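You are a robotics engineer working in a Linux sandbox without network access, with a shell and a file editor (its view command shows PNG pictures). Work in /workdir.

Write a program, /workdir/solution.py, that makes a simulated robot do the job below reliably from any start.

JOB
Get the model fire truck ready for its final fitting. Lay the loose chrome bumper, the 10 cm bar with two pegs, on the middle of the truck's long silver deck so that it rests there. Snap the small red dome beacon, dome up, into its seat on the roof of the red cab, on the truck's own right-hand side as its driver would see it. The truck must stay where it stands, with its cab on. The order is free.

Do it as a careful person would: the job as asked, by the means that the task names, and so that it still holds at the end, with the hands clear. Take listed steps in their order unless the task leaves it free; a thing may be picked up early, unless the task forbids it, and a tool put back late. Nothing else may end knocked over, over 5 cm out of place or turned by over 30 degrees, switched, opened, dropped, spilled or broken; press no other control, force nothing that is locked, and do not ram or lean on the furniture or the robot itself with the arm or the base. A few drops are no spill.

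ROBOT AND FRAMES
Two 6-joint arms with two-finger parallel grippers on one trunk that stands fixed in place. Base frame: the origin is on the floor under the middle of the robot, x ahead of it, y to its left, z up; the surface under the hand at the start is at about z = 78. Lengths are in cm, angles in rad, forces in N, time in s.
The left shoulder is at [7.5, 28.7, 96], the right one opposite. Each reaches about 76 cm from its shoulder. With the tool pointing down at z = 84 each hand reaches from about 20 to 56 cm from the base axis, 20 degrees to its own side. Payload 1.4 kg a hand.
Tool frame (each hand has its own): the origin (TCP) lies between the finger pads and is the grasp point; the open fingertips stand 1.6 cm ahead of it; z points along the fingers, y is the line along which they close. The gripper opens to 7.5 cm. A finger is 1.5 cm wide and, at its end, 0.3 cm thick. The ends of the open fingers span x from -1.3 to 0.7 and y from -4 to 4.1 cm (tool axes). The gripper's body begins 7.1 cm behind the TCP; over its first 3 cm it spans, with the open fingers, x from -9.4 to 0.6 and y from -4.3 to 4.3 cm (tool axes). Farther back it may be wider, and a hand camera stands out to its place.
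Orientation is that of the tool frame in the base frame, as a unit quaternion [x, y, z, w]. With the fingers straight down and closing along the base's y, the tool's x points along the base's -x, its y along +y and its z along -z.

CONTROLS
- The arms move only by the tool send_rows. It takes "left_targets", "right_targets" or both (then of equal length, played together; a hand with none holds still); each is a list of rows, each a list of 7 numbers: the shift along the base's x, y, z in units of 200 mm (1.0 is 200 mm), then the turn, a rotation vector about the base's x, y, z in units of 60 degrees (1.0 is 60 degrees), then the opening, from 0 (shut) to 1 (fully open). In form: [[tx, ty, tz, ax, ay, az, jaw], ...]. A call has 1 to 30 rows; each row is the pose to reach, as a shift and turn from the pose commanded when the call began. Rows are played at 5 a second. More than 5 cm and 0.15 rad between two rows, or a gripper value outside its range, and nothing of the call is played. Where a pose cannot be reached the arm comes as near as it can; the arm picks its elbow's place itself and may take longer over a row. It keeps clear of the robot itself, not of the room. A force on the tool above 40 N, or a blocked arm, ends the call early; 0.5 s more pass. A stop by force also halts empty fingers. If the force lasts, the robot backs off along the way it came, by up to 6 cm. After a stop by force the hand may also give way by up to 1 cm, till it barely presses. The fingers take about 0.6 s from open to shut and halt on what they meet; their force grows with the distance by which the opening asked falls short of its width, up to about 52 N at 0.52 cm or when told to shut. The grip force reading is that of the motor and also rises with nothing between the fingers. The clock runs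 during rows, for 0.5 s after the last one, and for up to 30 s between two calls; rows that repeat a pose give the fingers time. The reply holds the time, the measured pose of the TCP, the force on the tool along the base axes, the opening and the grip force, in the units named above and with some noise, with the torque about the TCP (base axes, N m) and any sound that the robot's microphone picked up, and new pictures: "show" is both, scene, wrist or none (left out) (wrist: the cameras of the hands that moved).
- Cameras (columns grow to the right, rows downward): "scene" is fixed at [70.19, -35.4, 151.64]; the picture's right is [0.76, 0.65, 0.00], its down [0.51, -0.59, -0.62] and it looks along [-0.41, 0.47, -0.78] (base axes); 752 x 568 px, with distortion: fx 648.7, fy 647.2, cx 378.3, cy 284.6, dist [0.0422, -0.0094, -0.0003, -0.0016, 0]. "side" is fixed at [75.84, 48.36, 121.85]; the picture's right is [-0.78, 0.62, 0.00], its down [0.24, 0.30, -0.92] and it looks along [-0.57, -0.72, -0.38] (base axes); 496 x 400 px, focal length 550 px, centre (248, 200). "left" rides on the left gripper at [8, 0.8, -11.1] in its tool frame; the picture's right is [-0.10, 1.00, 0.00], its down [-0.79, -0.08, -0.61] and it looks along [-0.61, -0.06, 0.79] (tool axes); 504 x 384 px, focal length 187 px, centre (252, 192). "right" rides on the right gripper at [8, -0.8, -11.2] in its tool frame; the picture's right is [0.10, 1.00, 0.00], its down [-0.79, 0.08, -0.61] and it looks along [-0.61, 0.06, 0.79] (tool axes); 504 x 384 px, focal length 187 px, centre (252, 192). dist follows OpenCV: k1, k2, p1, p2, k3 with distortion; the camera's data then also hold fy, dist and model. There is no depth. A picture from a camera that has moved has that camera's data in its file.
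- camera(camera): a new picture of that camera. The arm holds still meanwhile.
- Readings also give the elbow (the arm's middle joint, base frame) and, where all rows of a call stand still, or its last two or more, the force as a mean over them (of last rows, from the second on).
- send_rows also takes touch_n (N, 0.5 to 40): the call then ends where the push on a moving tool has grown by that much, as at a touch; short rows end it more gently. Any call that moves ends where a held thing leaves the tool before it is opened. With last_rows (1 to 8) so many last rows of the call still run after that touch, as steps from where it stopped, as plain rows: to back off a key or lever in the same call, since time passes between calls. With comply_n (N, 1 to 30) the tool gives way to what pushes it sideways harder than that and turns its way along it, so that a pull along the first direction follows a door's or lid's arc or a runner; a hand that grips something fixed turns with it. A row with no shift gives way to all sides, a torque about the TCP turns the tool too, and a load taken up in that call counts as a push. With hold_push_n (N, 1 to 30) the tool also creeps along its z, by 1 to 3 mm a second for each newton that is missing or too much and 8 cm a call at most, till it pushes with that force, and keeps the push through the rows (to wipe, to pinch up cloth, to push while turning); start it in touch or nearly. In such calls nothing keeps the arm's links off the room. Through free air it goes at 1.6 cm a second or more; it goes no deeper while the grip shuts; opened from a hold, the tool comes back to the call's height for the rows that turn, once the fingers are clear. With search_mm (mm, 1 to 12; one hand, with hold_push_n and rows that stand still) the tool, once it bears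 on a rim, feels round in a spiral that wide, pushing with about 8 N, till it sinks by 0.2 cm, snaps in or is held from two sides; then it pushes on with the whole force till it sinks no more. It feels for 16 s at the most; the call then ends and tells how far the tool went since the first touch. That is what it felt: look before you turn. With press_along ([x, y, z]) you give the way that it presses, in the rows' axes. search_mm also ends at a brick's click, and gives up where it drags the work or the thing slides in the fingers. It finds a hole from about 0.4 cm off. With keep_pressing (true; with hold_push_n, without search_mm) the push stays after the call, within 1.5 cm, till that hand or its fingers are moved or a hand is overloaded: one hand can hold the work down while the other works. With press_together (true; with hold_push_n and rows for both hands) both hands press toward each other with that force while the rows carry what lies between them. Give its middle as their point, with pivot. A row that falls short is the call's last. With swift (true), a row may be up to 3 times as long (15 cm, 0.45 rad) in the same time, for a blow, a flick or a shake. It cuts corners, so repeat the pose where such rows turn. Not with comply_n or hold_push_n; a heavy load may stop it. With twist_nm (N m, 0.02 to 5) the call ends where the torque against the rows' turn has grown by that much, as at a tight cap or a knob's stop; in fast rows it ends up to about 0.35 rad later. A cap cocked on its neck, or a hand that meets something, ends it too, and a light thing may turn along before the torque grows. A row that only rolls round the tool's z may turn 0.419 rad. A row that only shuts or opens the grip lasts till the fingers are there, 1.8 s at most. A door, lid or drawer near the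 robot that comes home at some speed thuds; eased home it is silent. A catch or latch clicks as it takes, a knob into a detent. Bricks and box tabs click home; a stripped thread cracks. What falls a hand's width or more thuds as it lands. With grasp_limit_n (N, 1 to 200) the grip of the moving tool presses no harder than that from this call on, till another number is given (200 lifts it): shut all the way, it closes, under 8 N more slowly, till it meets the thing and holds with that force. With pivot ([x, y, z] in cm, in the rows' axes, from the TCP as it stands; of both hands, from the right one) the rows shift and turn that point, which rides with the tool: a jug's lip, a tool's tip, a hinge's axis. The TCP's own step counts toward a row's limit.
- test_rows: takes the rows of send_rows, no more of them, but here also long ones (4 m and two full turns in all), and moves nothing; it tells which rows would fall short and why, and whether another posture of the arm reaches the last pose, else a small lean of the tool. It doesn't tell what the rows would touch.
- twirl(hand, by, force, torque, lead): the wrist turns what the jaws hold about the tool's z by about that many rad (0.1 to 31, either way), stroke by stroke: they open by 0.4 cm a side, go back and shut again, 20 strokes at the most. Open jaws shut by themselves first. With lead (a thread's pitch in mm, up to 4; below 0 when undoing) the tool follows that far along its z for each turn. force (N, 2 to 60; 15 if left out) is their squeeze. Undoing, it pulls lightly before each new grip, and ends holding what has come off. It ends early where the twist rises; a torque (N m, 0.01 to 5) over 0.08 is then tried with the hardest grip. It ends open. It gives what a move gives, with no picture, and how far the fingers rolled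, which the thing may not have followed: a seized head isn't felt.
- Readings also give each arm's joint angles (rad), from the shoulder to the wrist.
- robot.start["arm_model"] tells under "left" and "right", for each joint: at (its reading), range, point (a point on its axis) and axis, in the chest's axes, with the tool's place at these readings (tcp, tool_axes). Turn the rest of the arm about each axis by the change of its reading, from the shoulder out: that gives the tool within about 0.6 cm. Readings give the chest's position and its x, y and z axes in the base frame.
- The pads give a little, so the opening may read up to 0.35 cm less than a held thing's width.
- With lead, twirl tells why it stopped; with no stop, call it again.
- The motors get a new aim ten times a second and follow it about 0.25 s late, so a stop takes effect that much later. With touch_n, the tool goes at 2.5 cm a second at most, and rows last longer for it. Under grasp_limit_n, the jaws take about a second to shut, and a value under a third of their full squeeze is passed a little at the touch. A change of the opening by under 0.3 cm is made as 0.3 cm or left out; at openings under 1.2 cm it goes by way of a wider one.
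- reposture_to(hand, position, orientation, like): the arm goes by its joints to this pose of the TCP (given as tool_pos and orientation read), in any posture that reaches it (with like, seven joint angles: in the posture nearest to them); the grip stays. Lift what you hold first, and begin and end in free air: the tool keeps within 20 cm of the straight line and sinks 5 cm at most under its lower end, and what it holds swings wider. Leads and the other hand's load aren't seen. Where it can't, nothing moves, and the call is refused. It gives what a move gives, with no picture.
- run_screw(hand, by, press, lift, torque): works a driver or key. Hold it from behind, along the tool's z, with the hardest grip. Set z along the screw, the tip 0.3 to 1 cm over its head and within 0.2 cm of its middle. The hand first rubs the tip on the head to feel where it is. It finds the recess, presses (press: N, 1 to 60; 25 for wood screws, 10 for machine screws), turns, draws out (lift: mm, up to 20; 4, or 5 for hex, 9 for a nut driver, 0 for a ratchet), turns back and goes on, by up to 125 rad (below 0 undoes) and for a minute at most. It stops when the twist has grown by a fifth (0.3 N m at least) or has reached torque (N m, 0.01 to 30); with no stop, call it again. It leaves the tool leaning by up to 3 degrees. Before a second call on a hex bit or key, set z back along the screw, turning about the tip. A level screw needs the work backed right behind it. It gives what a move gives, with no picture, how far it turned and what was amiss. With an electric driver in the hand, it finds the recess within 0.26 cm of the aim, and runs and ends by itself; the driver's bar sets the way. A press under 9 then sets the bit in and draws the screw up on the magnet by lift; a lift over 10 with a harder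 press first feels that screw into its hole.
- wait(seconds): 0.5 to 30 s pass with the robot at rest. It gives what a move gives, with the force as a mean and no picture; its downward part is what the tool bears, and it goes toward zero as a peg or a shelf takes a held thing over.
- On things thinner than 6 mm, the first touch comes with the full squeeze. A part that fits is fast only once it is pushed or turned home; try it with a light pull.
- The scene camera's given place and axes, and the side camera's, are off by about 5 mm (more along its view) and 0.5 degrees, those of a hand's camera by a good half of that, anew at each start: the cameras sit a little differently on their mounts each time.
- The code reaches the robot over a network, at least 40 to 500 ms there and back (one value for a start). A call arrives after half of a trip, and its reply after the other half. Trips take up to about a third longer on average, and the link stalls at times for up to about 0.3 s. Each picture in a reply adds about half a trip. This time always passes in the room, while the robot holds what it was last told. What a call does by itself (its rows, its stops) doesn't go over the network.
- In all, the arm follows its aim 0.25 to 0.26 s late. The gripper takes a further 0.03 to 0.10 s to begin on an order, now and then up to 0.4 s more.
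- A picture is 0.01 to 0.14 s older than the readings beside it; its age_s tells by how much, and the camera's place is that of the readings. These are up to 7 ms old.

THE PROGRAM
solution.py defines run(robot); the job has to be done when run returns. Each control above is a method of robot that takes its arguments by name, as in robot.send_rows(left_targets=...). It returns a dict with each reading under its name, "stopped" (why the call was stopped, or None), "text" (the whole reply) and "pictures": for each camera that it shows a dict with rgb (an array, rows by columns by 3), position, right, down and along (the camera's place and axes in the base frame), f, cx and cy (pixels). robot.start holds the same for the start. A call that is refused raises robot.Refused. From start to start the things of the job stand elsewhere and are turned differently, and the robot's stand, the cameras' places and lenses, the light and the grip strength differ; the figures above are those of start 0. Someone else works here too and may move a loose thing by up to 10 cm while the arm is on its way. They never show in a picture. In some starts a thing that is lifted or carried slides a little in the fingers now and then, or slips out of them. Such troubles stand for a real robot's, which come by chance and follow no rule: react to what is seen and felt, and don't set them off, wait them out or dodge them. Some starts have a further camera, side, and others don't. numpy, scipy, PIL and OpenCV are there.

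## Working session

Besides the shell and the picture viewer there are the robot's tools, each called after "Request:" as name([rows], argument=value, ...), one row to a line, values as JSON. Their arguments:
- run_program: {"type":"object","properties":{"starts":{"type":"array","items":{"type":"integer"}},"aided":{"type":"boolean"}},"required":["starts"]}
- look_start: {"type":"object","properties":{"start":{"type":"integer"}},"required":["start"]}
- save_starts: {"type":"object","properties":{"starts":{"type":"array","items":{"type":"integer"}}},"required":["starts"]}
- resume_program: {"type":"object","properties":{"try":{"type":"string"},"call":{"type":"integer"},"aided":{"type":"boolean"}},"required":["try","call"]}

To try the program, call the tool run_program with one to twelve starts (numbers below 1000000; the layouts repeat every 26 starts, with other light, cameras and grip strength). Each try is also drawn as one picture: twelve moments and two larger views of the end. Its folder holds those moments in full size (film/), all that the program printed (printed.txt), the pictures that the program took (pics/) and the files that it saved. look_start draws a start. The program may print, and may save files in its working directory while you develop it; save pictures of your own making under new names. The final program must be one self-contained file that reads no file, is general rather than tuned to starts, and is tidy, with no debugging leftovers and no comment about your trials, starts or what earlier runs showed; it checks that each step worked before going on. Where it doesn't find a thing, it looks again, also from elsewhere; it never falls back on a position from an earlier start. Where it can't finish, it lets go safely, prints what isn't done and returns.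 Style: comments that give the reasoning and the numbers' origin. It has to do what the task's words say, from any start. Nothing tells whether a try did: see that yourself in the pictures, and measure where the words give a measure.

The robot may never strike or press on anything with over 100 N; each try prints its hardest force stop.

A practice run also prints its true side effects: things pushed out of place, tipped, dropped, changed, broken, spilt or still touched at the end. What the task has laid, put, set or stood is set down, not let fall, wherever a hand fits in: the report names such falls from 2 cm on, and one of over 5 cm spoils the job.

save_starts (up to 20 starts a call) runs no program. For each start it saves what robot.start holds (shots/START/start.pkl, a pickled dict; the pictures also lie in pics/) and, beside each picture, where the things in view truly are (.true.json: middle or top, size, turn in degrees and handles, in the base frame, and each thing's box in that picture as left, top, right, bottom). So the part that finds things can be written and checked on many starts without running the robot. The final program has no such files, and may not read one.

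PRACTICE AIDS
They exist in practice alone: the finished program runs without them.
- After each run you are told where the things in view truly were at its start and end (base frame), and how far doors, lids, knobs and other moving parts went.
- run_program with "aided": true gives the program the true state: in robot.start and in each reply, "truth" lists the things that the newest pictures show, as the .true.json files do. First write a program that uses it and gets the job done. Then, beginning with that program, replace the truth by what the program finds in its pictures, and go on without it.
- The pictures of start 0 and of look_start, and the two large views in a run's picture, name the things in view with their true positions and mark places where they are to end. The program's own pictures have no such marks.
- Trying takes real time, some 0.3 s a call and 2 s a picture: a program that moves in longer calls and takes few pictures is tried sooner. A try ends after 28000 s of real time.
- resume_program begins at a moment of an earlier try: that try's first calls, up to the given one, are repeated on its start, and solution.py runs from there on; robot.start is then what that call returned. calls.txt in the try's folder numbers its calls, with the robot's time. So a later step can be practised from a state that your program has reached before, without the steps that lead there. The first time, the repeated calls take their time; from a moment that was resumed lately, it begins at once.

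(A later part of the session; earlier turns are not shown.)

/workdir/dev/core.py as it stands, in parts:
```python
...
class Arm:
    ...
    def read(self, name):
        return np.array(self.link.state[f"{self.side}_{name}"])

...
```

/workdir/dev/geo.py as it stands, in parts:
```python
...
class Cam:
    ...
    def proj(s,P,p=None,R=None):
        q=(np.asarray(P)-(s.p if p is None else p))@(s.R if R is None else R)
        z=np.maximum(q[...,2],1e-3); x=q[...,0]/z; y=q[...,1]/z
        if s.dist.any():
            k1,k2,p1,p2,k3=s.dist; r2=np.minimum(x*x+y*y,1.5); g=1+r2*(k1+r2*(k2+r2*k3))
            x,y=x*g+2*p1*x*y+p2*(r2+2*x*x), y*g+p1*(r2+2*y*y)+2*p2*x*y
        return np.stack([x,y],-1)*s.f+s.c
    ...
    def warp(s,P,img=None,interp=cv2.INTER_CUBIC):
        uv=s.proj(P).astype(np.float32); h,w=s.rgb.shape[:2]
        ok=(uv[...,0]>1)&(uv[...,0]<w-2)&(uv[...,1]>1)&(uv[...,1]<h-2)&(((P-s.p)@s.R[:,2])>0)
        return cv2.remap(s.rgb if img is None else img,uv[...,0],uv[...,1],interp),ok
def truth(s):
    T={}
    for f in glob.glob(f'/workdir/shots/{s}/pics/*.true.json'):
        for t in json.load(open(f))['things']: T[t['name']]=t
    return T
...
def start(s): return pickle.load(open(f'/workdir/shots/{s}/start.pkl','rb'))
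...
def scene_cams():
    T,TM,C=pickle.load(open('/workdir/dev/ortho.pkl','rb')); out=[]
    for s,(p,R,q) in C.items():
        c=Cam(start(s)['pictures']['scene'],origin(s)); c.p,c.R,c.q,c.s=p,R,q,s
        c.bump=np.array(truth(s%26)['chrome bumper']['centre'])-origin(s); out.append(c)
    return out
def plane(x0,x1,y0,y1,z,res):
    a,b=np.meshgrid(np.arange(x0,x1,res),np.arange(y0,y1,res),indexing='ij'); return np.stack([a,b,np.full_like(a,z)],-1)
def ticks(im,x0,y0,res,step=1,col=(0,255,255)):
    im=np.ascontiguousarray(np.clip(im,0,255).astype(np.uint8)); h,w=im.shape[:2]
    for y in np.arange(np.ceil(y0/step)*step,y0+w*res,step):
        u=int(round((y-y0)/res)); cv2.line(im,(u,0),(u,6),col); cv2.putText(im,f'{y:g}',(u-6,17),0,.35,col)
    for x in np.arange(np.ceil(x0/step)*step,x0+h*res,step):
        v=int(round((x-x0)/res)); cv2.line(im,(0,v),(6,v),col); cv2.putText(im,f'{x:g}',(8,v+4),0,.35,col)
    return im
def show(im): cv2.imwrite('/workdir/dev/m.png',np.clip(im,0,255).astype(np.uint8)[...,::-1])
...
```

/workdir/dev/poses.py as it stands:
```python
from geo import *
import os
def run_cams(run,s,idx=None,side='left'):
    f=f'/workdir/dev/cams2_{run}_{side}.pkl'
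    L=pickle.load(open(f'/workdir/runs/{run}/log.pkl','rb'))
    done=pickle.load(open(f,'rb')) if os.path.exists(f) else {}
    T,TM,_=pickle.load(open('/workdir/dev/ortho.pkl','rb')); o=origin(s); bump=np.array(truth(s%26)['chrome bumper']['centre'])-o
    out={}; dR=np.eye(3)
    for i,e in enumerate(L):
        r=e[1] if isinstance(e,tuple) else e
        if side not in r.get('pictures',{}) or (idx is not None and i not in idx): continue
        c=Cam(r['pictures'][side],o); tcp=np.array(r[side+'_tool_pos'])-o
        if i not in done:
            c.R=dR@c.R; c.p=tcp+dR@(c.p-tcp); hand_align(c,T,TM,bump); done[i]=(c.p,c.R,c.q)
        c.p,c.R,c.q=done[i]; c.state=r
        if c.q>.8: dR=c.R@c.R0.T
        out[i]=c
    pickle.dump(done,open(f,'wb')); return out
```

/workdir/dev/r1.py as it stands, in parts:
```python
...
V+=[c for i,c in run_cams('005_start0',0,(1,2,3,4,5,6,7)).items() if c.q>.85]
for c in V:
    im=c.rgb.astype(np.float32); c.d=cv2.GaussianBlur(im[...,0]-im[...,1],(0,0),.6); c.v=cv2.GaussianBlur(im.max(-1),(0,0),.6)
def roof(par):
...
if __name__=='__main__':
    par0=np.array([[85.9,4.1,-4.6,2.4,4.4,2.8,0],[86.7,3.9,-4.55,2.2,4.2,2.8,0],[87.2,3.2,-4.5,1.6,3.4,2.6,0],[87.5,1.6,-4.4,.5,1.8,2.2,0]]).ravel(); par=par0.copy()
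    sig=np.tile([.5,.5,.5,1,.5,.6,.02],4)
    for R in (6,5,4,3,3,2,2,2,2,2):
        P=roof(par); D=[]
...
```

View /workdir/dev/m.png

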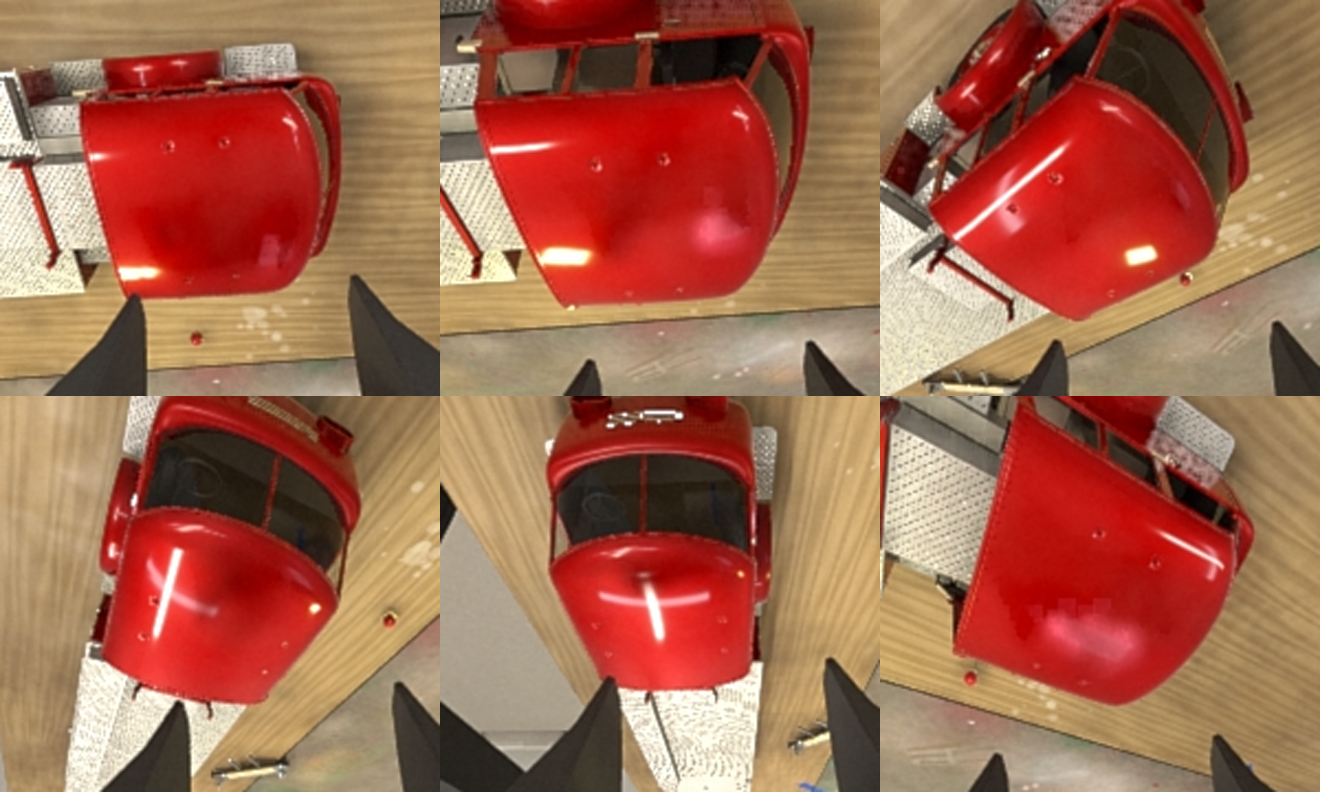

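```bash
cd /workdir/dev; sed -i 's/^for c in V:\n    im/XX/' r1.py; python3 - <<'E'
s=open('r1.py').read()
s=s.replace("for c in V:\n    im=","V=[c for c in V if (([0,0,87]-c.p)@c.R[:,2])>8]\nfor c in V:\n    im=",1)
open('r1.py','w').write(s)
E
python3 r1.py
```

```text
6 2728 0.5165592811869603
5 2739 0.5348556501321408
4 2744 0.4526899869850565
3 2602 0.352965554475166
3 2879 0.3417879768471299
2 2927 0.32060965059665925
2 2961 0.3198401209594994
2 2952 0.3262769098851647
2 2917 0.31078318007510836
2 2953 0.3209356061101826
[[85.04, 3.893, -4.49, 3.918, 5.35, 2.333, -0.342], [86.688, 3.857, -4.41, 1.829, 3.915, 2.036, -0.04], [87.149, 3.201, -4.477, 1.52, 3.344, 2.449, 0.007], [87.513, 1.526, -4.444, 0.5, 1.8, 2.2, -0.0]]
[0.45, 0.44, 0.3, 0.73, 0.51, 0.43, 0.7, 0.79, 0.5, 0.28, 0.5, 0.52, 0.58, 0.76, 0.33, 0.66, 0.41, 0.49, 0.42, 0.36, 0.57, 0.34, 0.37, 0.47, 0.45, 0.45, 0.5, 0.46, 0.42, 0.25]/workdir/dev/r1.py:11: RuntimeWarning: divide by zero encountered in power
  x=np.r_[w,w*np.cos(t)**(2/n)]; y=np.r_[yr,yc+(yf-yc)*np.sin(t)**(2/n)]
/workdir/dev/geo.py:12: RuntimeWarning: overflow encountered in matmul
  q=(np.asarray(P)-(s.p if p is None else p))@(s.R if R is None else R)
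/workdir/dev/geo.py:13: RuntimeWarning: overflow encountered in divide
  z=np.maximum(q[...,2],1e-3); x=q[...,0]/z; y=q[...,1]/z
numpy/_core/_methods.py:51: RuntimeWarning: invalid value encountered in reduce
  return umr_sum(a, axis, dtype, out, keepdims, initial, where)
/workdir/dev/geo.py:17: RuntimeWarning: overflow encountered in multiply
  return np.stack([x,y],-1)*s.f+s.c
```

View /workdir/dev/m.png

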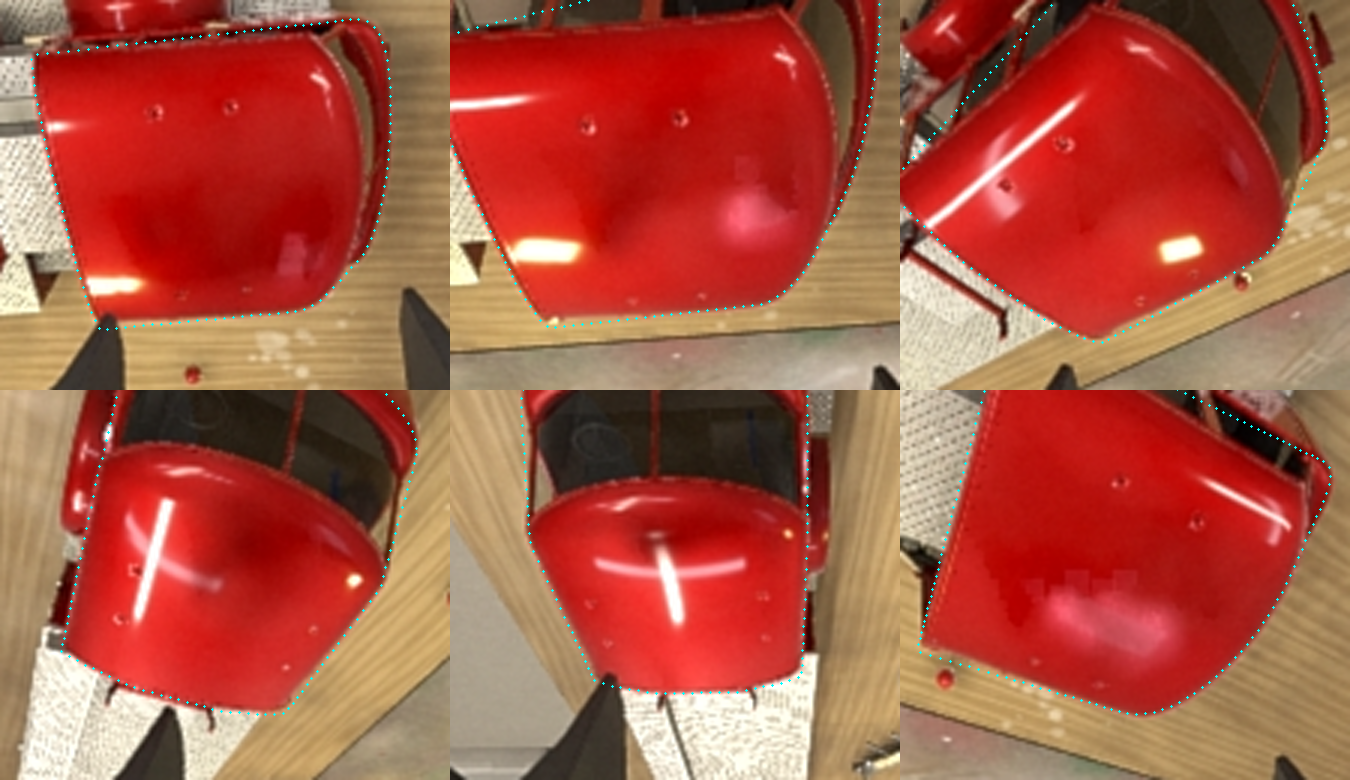

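```bash
cd /workdir/dev; python3 - <<'E'
s=open('r1.py').read()
s=s.replace("[[85.9,4.1,-4.6,2.4,4.4,2.8,0],[86.7,3.9,-4.55,2.2,4.2,2.8,0],[87.2,3.2,-4.5,1.6,3.4,2.6,0],[87.5,1.6,-4.4,.5,1.8,2.2,0]]","[[86.4,3.85,-4.45,2.3,4.0,2.4,0],[86.85,3.65,-4.45,2.0,3.8,2.4,0],[87.2,3.1,-4.45,1.5,3.3,2.4,0],[87.45,1.6,-4.45,.5,1.8,2.2,0]]")
s=s.replace("[.5,.5,.5,1,.5,.6,.02]","[.3,.3,.2,.7,.3,.4,.0001]").replace("(6,5,4,3,3,2,2,2,2,2)","(3,3,2,2,2,2,2,2,2,2)").replace("x=np.r_[w,w*np.cos(t)**(2/n)]","x=np.r_[w,w*np.abs(np.cos(t))**(2/n)]")
open('r1.py','w').write(s)
E
python3 r1.py
```

```text
3 3007 0.3345351566266953
3 3067 0.3374274465381498
2 2999 0.3235166982429301
2 2989 0.3360824224887208
2 3028 0.3420750241953667
2 3021 0.3292475290145639
2 2994 0.3478433990966646
2 3035 0.3526277595113115
2 3034 0.346863129242359
2 3023 0.3343498051989968
[[86.479, 3.887, -3.996, 1.931, 3.902, 2.035, -0.0], [86.676, 3.819, -4.423, 1.803, 3.825, 2.046, 0.0], [87.211, 3.169, -4.429, 1.471, 3.284, 2.366, 0.0], [87.505, 1.56, -4.447, 0.5, 1.8, 2.2, -0.0]]
[0.44, 0.45, 0.31, 0.68, 0.35, 0.32, 0.42, 0.42, 0.44, 0.4, 0.26, 0.27, 0.39, 0.51, 0.37, 0.41, 0.26, 0.29, 0.3, 0.4, 0.25, 0.37, 0.37, 0.33, 0.2, 0.2, 0.4, 0.27, 0.41, 0.23]
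```

View /workdir/dev/m.png

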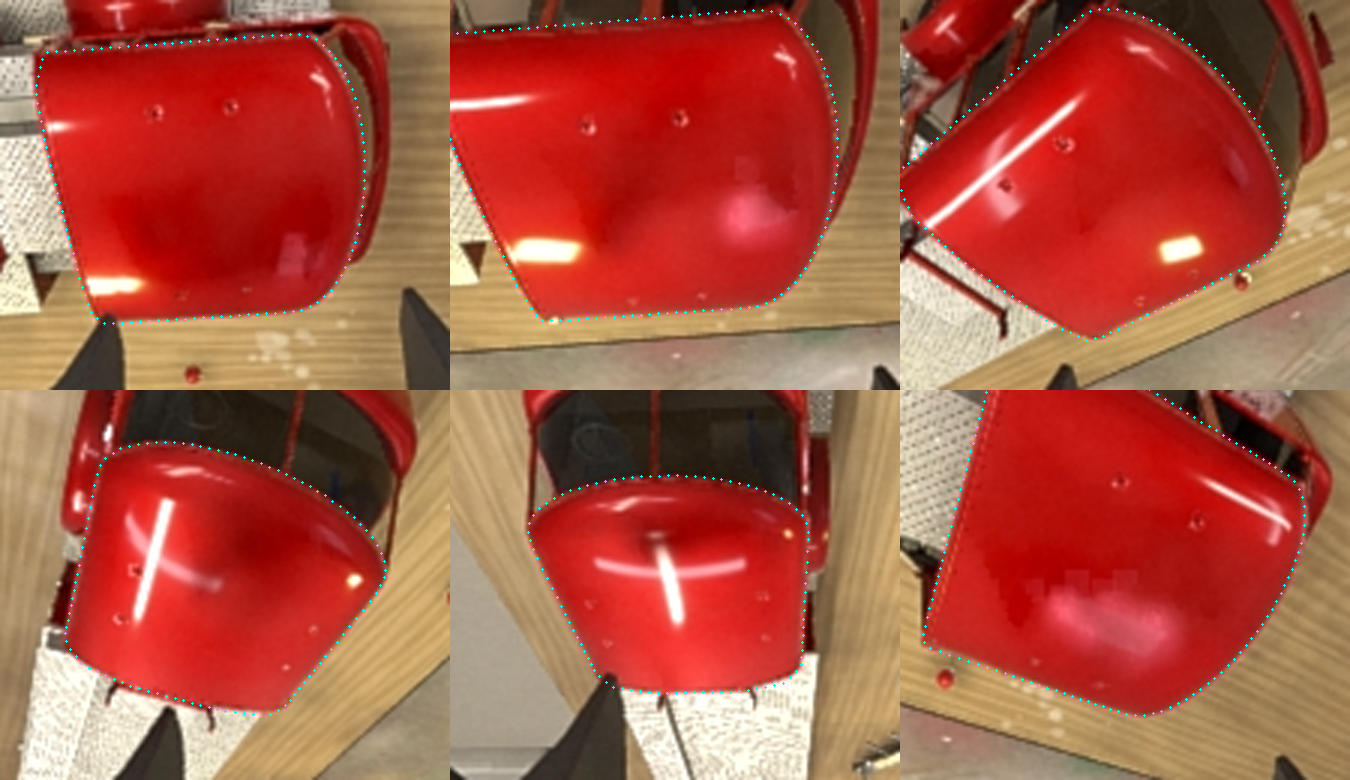

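```bash
cd /workdir/dev; python3 - <<'E'
from poses import *
C=run_cams('032_start9',9,side='right')
b=np.array([12.1,-26.8,79.4]); ims=[]
for i in (51,54,56,58):
    c=C[i]; u,v=c.proj(b,c.p0,c.R0) if c.q<.5 else c.proj(b); u=int(np.clip(u-55,0,394)); v=int(np.clip(v-55,0,274))
    ims.append(cv2.resize(c.rgb[v:v+110,u:u+110],None,fx=3,fy=3,interpolation=cv2.INTER_CUBIC))
S=scene_cams(); r=[]
for c in S[:40]:
    u,v=c.proj(c.bump).astype(int)
    if 60<u<690 and 60<v<500 and np.linalg.norm(c.p-c.bump)<80: r.append(cv2.resize(c.rgb[v-55:v+55,u-55:u+55],None,fx=3,fy=3,interpolation=cv2.INTER_CUBIC))
print(len(r))
show(np.vstack([np.hstack(ims),np.hstack(r[:4]),np.hstack(r[4:8])]))
E
```

```text
10
```

View /workdir/dev/m.png

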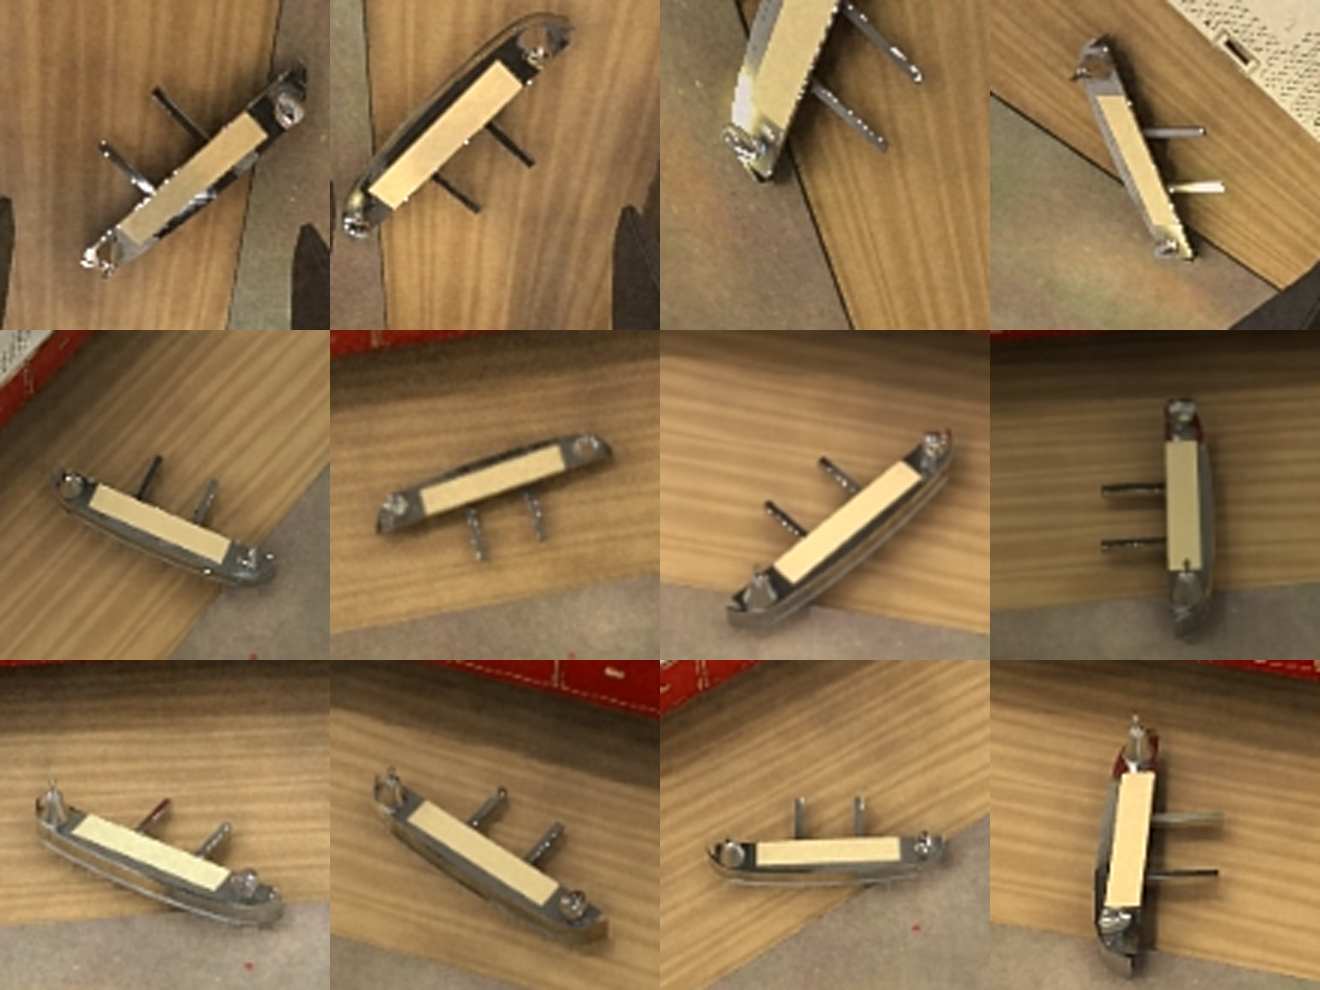

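```bash
cd /workdir/dev; python3 - <<'E'
from geo import *
S=scene_cams(); ims=[]
for z in (-.9,-.6,-.3,0,.3,.6):
    acc=0;n=0
    for c in S:
        b=truth(c.s%26)['chrome bumper']
        if c.q<.6: continue
        P=plane(-3,3,-5.5,5.5,z,.025)@Rot.from_euler('z',b['yaw'],degrees=True).as_matrix().T+c.bump
        im,ok=c.warp(P)
        if ok.all() and np.median(im)>60: im=im/np.median(im.reshape(-1,3),0)*[150,120,90]; acc=acc+im; n+=1
    ims.append(ticks(acc/n,-3,-5.5,.025))
print(n)
show(np.vstack([np.hstack(ims[:3]),np.hstack(ims[3:])]))
E
```

```text
40
```

View /workdir/dev/m.png

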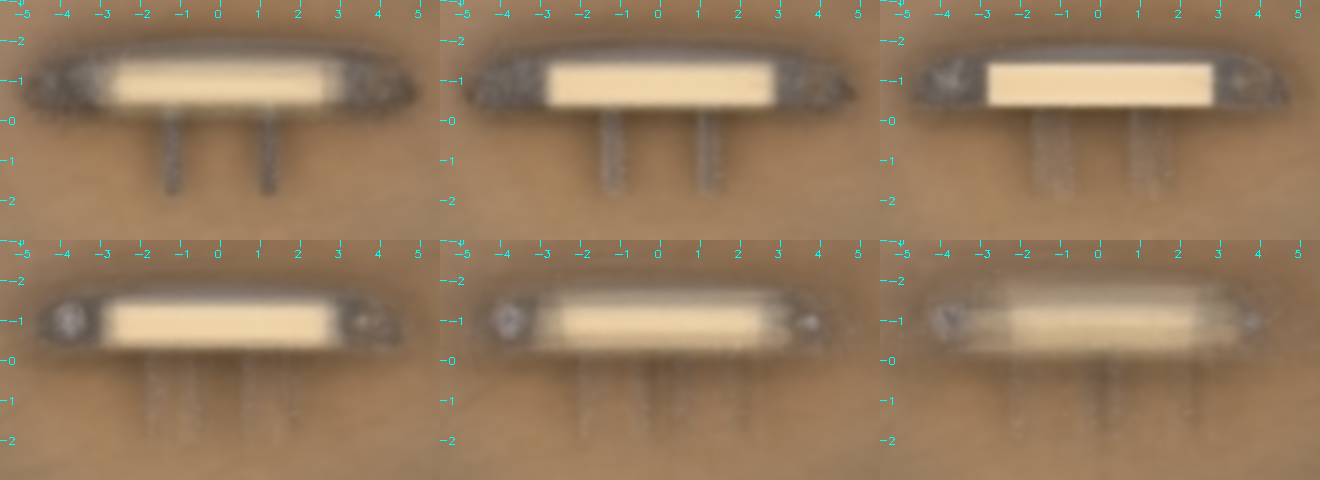

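```bash
cd /workdir/dev; python3 - <<'E'
from geo import *
L=pickle.load(open('../runs/029_start5/log.pkl','rb'))
P=[(i,r['left_gripper_width'],r['pictures']['left']['rgb']) for i,(c,r) in enumerate(L) if 'left' in r.get('pictures',{})]
print([(i,w) for i,w,_ in P])
seen=[];ims=[]
for i,w,im in P:
    if all(abs(w-s)>.4 for s in seen): seen.append(w); ims.append(cv2.resize(im[145:235,180:330],None,fx=4,fy=4,interpolation=cv2.INTER_CUBIC))
print(seen)
ims=ims[:3]+[cv2.resize(start(s)['pictures']['left']['rgb'][145:235,180:330],None,fx=4,fy=4,interpolation=cv2.INTER_CUBIC) for s in (1,2,3)]
show(np.vstack([np.hstack(ims[:2]),np.hstack(ims[2:4])]).astype(float)**.75*4)
E
```

```text
[(1, 2.52), (3, 2.52), (5, 1.62), (7, 1.62), (9, 1.62), (11, 1.62), (13, 1.62), (15, 1.62), (17, 0.62), (19, 2.52), (21, 2.52), (23, 2.52), (25, 1.62), (27, 1.62), (29, 1.62), (31, 1.62), (33, 1.62), (35, 0.62), (37, 2.52), (39, 2.52), (41, 2.52), (43, 1.62), (45, 1.62), (47, 1.62), (49, 1.62), (51, 0.61), (53, 2.51), (55, 2.51), (57, 2.51), (59, 2.51), (61, 2.51), (63, 1.61), (65, 1.61), (67, 1.61), (69, 0.64), (71, 2.54)]
[2.52, 1.62, 0.62]
```

View /workdir/dev/m.png

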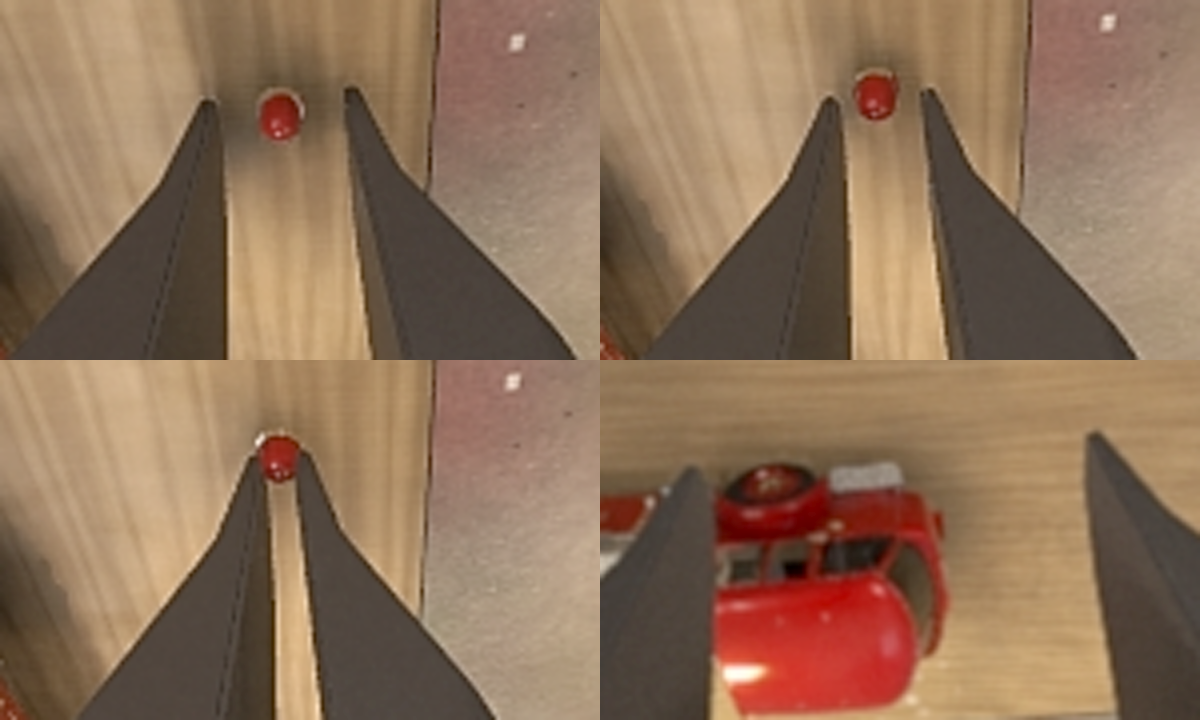

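```bash
cd /workdir/dev; python3 - <<'E'
from geo import *
import collections
K=collections.defaultdict(list)
for s in range(40):
    for n,p in start(s)['pictures'].items():
        K[n].append((p['rgb'].shape[:2],round(p['f']),p.get('model'),'dist' in p))
for n in K: print(n,collections.Counter([(a,c,d) for a,b,c,d in K[n]]),sorted(set(b for a,b,c,d in K[n])))
st=start(3); print(st['pictures']['left'].keys(),st['pictures']['left']['position'],st['pictures']['left']['right'],st['pictures']['scene']['dist'])
for s in (0,3,7,20):
  st=start(s)
  for h in ('left','right'):
    c=Cam(st['pictures'][h]); R=Rot.from_quat(st[h+'_orientation']).as_matrix(); print(R.T@(c.p-st[h+'_tool_pos']),(R.T@c.R).T.ravel(),st['chest position'])
print(np.round(st['arm_model']['left']['point'],1).tolist(),st['arm_model']['left']['range'])
E
cat > f2.py <<'E'
from geo import *
def tv(r,h):
    c=Cam(r['pictures'][h]); R=Rot.from_quat(r[h+'_orientation']).as_matrix(); c.p=R.T@(c.p-r[h+'_tool_pos']); c.R=R.T@c.R; c.w=r[h+'_gripper_width']
    c.g=cv2.GaussianBlur(-c.rgb.astype(np.float32).max(-1),(0,0),.6); return c
V=[];G=[]
for s in range(40):
    for h in ('left','right'): V.append(tv(start(s),h)); G.append(len(G))
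for run,s in (('029_start5',5),('032_start9',9)):
    L=pickle.load(open(f'../runs/{run}/log.pkl','rb'))
    for i,(c,r) in enumerate(L):
        if 'left' in r.get('pictures',{}) and r['left_gripper_width']>1.5 and i<48: V.append(tv(r,'left')); G.append(2*s)
def pts(par,w):
    xi,xt,x1,t0,x2,t1,z1,t2=par
    poly=np.array([[xi,0,-1.5],[xt,0,1.6],[x1,0,1.6],[x1,t0,1.6],[x2,t1,z1],[x2,t2,-2.5]])
    P=[];T=[]
    for k,n in ((0,14),(1,1),(2,3),(3,10),(4,8)):
        f=(np.arange(n)[:,None]+.5)/n; P.append(poly[k]*(1-f)+poly[k+1]*f); T.append(np.tile(poly[k+1]-poly[k],(n,1)))
    P=np.vstack(P)+[0,w/2,0]; T=np.vstack(T)
    return np.vstack([P,P*[1,-1,1]]),np.vstack([T,-T*[1,-1,1]])
def meas(c,uv,n,R):
    t=np.arange(-R-1,R+1.01,.5); S=(uv[:,None]+t[None,:,None]*n[:,None]).astype(np.float32)
    pr=cv2.remap(c.g,S[...,0],S[...,1],cv2.INTER_CUBIC); g=pr[:,:-2]-pr[:,2:]; t=t[1:-1]
    k=np.argmax((g*np.exp(-.5*(t/R)**2))[:,1:-1],1)+1; i=np.arange(len(k)); a,b,cc=g[i,k-1],g[i,k],g[i,k+1]
    return t[k]+.5*np.clip(.5*(a-cc)/np.minimum(a-2*b+cc,-1e-3),-1,1),b>10
par=np.array([-1.8,.3,.7,.25,.7,.9,-.7,2.2]); off=np.zeros((80,3))
for R in (8,8,6,5,4,3,3,2,2,2,2):
    D=[]
    for c,g in zip(V,G):
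        P,T=pts(par,c.w); uv=c.proj(P,c.p+off[g]); d=c.proj(P+1e-3*T,c.p+off[g])-uv; n=np.c_[d[:,1],-d[:,0]]/np.linalg.norm(d,axis=1)[:,None]
        o,ok=meas(c,uv,n,R); D.append((c,g,ok,n,uv+o[:,None]*n))
    def r1(c,g,ok,n,e,p,o): return ((c.proj(pts(p,c.w)[0],c.p+o)-e)*n).sum(1)[ok]
    for g in range(80):
        d=[x for x in D if x[1]==g]
        off[g]=least_squares(lambda o:np.concatenate([r1(*x,par,o) for x in d]+[o/.5]),off[g],loss='cauchy',f_scale=R*.25,max_nfev=5).x
    if R<8:
        off[:,[0,2]]-=off[:,[0,2]].mean(0)
        s=least_squares(lambda p:np.concatenate([r1(*x,p,off[x[1]]) for x in D]+[[(p[2]-.7)*300*0,(p[4]-p[2])*30]]),par,loss='cauchy',f_scale=R*.25,max_nfev=5); par=s.x; print(R,par,np.median(abs(s.fun)),len(s.fun))
print(off[::2].mean(0),off[1::2].mean(0),off.std(0),off[10],off[18])
ims=[]
for k in (0,3,5,80,82,110):
    c=V[k]; im=cv2.resize(c.rgb[145:225,185:325],None,fx=3,fy=3,interpolation=cv2.INTER_CUBIC)
    for x in c.proj(pts(par,c.w)[0],c.p+off[G[k]]): cv2.circle(im,tuple(np.round((x-[185,145]+.5)*3-.5).astype(int)),1,(0,255,255),-1)
    ims.append(im)
show(np.vstack([np.hstack(ims[:3]),np.hstack(ims[3:])]))
E
python3 f2.py
```

```text
scene Counter({((568, 752), 'radial', True): 40}) [546, 548, 562, 578, 607, 618, 647, 649, 657, 664, 673, 675, 676, 700, 708, 712, 725, 731, 739, 750]
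right Counter({((384, 504), None, False): 40}) [187]
left Counter({((384, 504), None, False): 40}) [187]
side Counter({((400, 496), None, False): 40}) [513, 517, 543, 546, 550]
dict_keys(['position', 'right', 'down', 'along', 'f', 'cx', 'cy', 'age_s', 'rgb']) [ 17.12  11.48 113.88] [ 0.1   0.99 -0.  ] [ 0.04 -0.01 -0.   -0.    0.  ]
[  7.99   0.83 -11.11] [-0.1   1.    0.   -0.79 -0.08 -0.61 -0.61 -0.06  0.79] [0.01, -0.01, 96.0]
[  8.04  -0.69 -11.08] [ 0.1   1.   -0.   -0.79  0.08 -0.61 -0.61  0.06  0.79] [0.01, -0.01, 96.0]
[  7.96   0.71 -11.12] [-0.1   1.   -0.   -0.79 -0.08 -0.61 -0.61 -0.06  0.79] [-0.01, -0.01, 96.01]
[  7.91  -0.71 -11.09] [ 0.1   1.   -0.   -0.79  0.08 -0.61 -0.61  0.06  0.79] [-0.01, -0.01, 96.01]
[  7.95   0.73 -11.11] [-0.1   1.    0.   -0.79 -0.08 -0.61 -0.61 -0.06  0.79] [0.0, 0.02, 95.98]
[  7.96  -0.74 -11.07] [ 0.1   1.    0.   -0.79  0.08 -0.61 -0.61  0.06  0.79] [0.0, 0.02, 95.98]
[  7.99   0.73 -11.09] [-0.1   1.    0.   -0.79 -0.08 -0.61 -0.61 -0.06  0.79] [-0.01, -0.01, 96.01]
[  7.91  -0.75 -11.07] [ 0.1   1.    0.   -0.79  0.08 -0.61 -0.61  0.06  0.79] [-0.01, -0.01, 96.01]
[[6.0, 30.0, -4.1], [7.8, 29.0, 0.0], [7.8, 29.0, 0.0], [12.6, 26.3, 25.8], [34.6, 14.0, 26.8], [38.1, 12.1, 19.4], [34.6, 14.0, 15.8]] [[-2.58309, 3.01942], [-1.53589, 2.05949], [0.0, 0.0], [0.03491, 3.05433], [-1.53589, 1.53589], [0.03491, 3.10669], [-2.05949, 2.05949]]
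6 [-2.13  0.01  0.61  0.38  0.33  0.93 -0.7   1.95] 0.9038918173632158 8813
5 [-2.87 -0.31  0.59  0.32  0.42  0.87 -0.85  1.58] 0.2958603482628654 8899
4 [-2.78 -0.46  0.6   0.3   0.52  0.82 -0.96  1.47] 0.20795309693179487 8895
3 [-2.78 -0.46  0.6   0.29  0.58  0.79 -1.04  1.4 ] 0.1818386980699324 8883
3 [-2.78 -0.46  0.59  0.29  0.61  0.77 -1.09  1.36] 0.1745114496668035 8886
2 [-2.78 -0.46  0.59  0.29  0.63  0.76 -1.13  1.33] 0.16838104656179753 8871
2 [-2.78 -0.46  0.59  0.29  0.64  0.75 -1.14  1.32] 0.1677210565050518 8866
2 [-2.78 -0.46  0.59  0.29  0.65  0.74 -1.15  1.31] 0.1674396056070373 8868
2 [-2.78 -0.46  0.59  0.29  0.66  0.74 -1.16  1.3 ] 0.1678605314932108 8868
[-0.03 -0.02  0.05] [ 0.03  0.   -0.05] [0.25 0.19 0.28] [-0.03  0.1  -0.  ] [ 0.25 -0.28  0.05]
```

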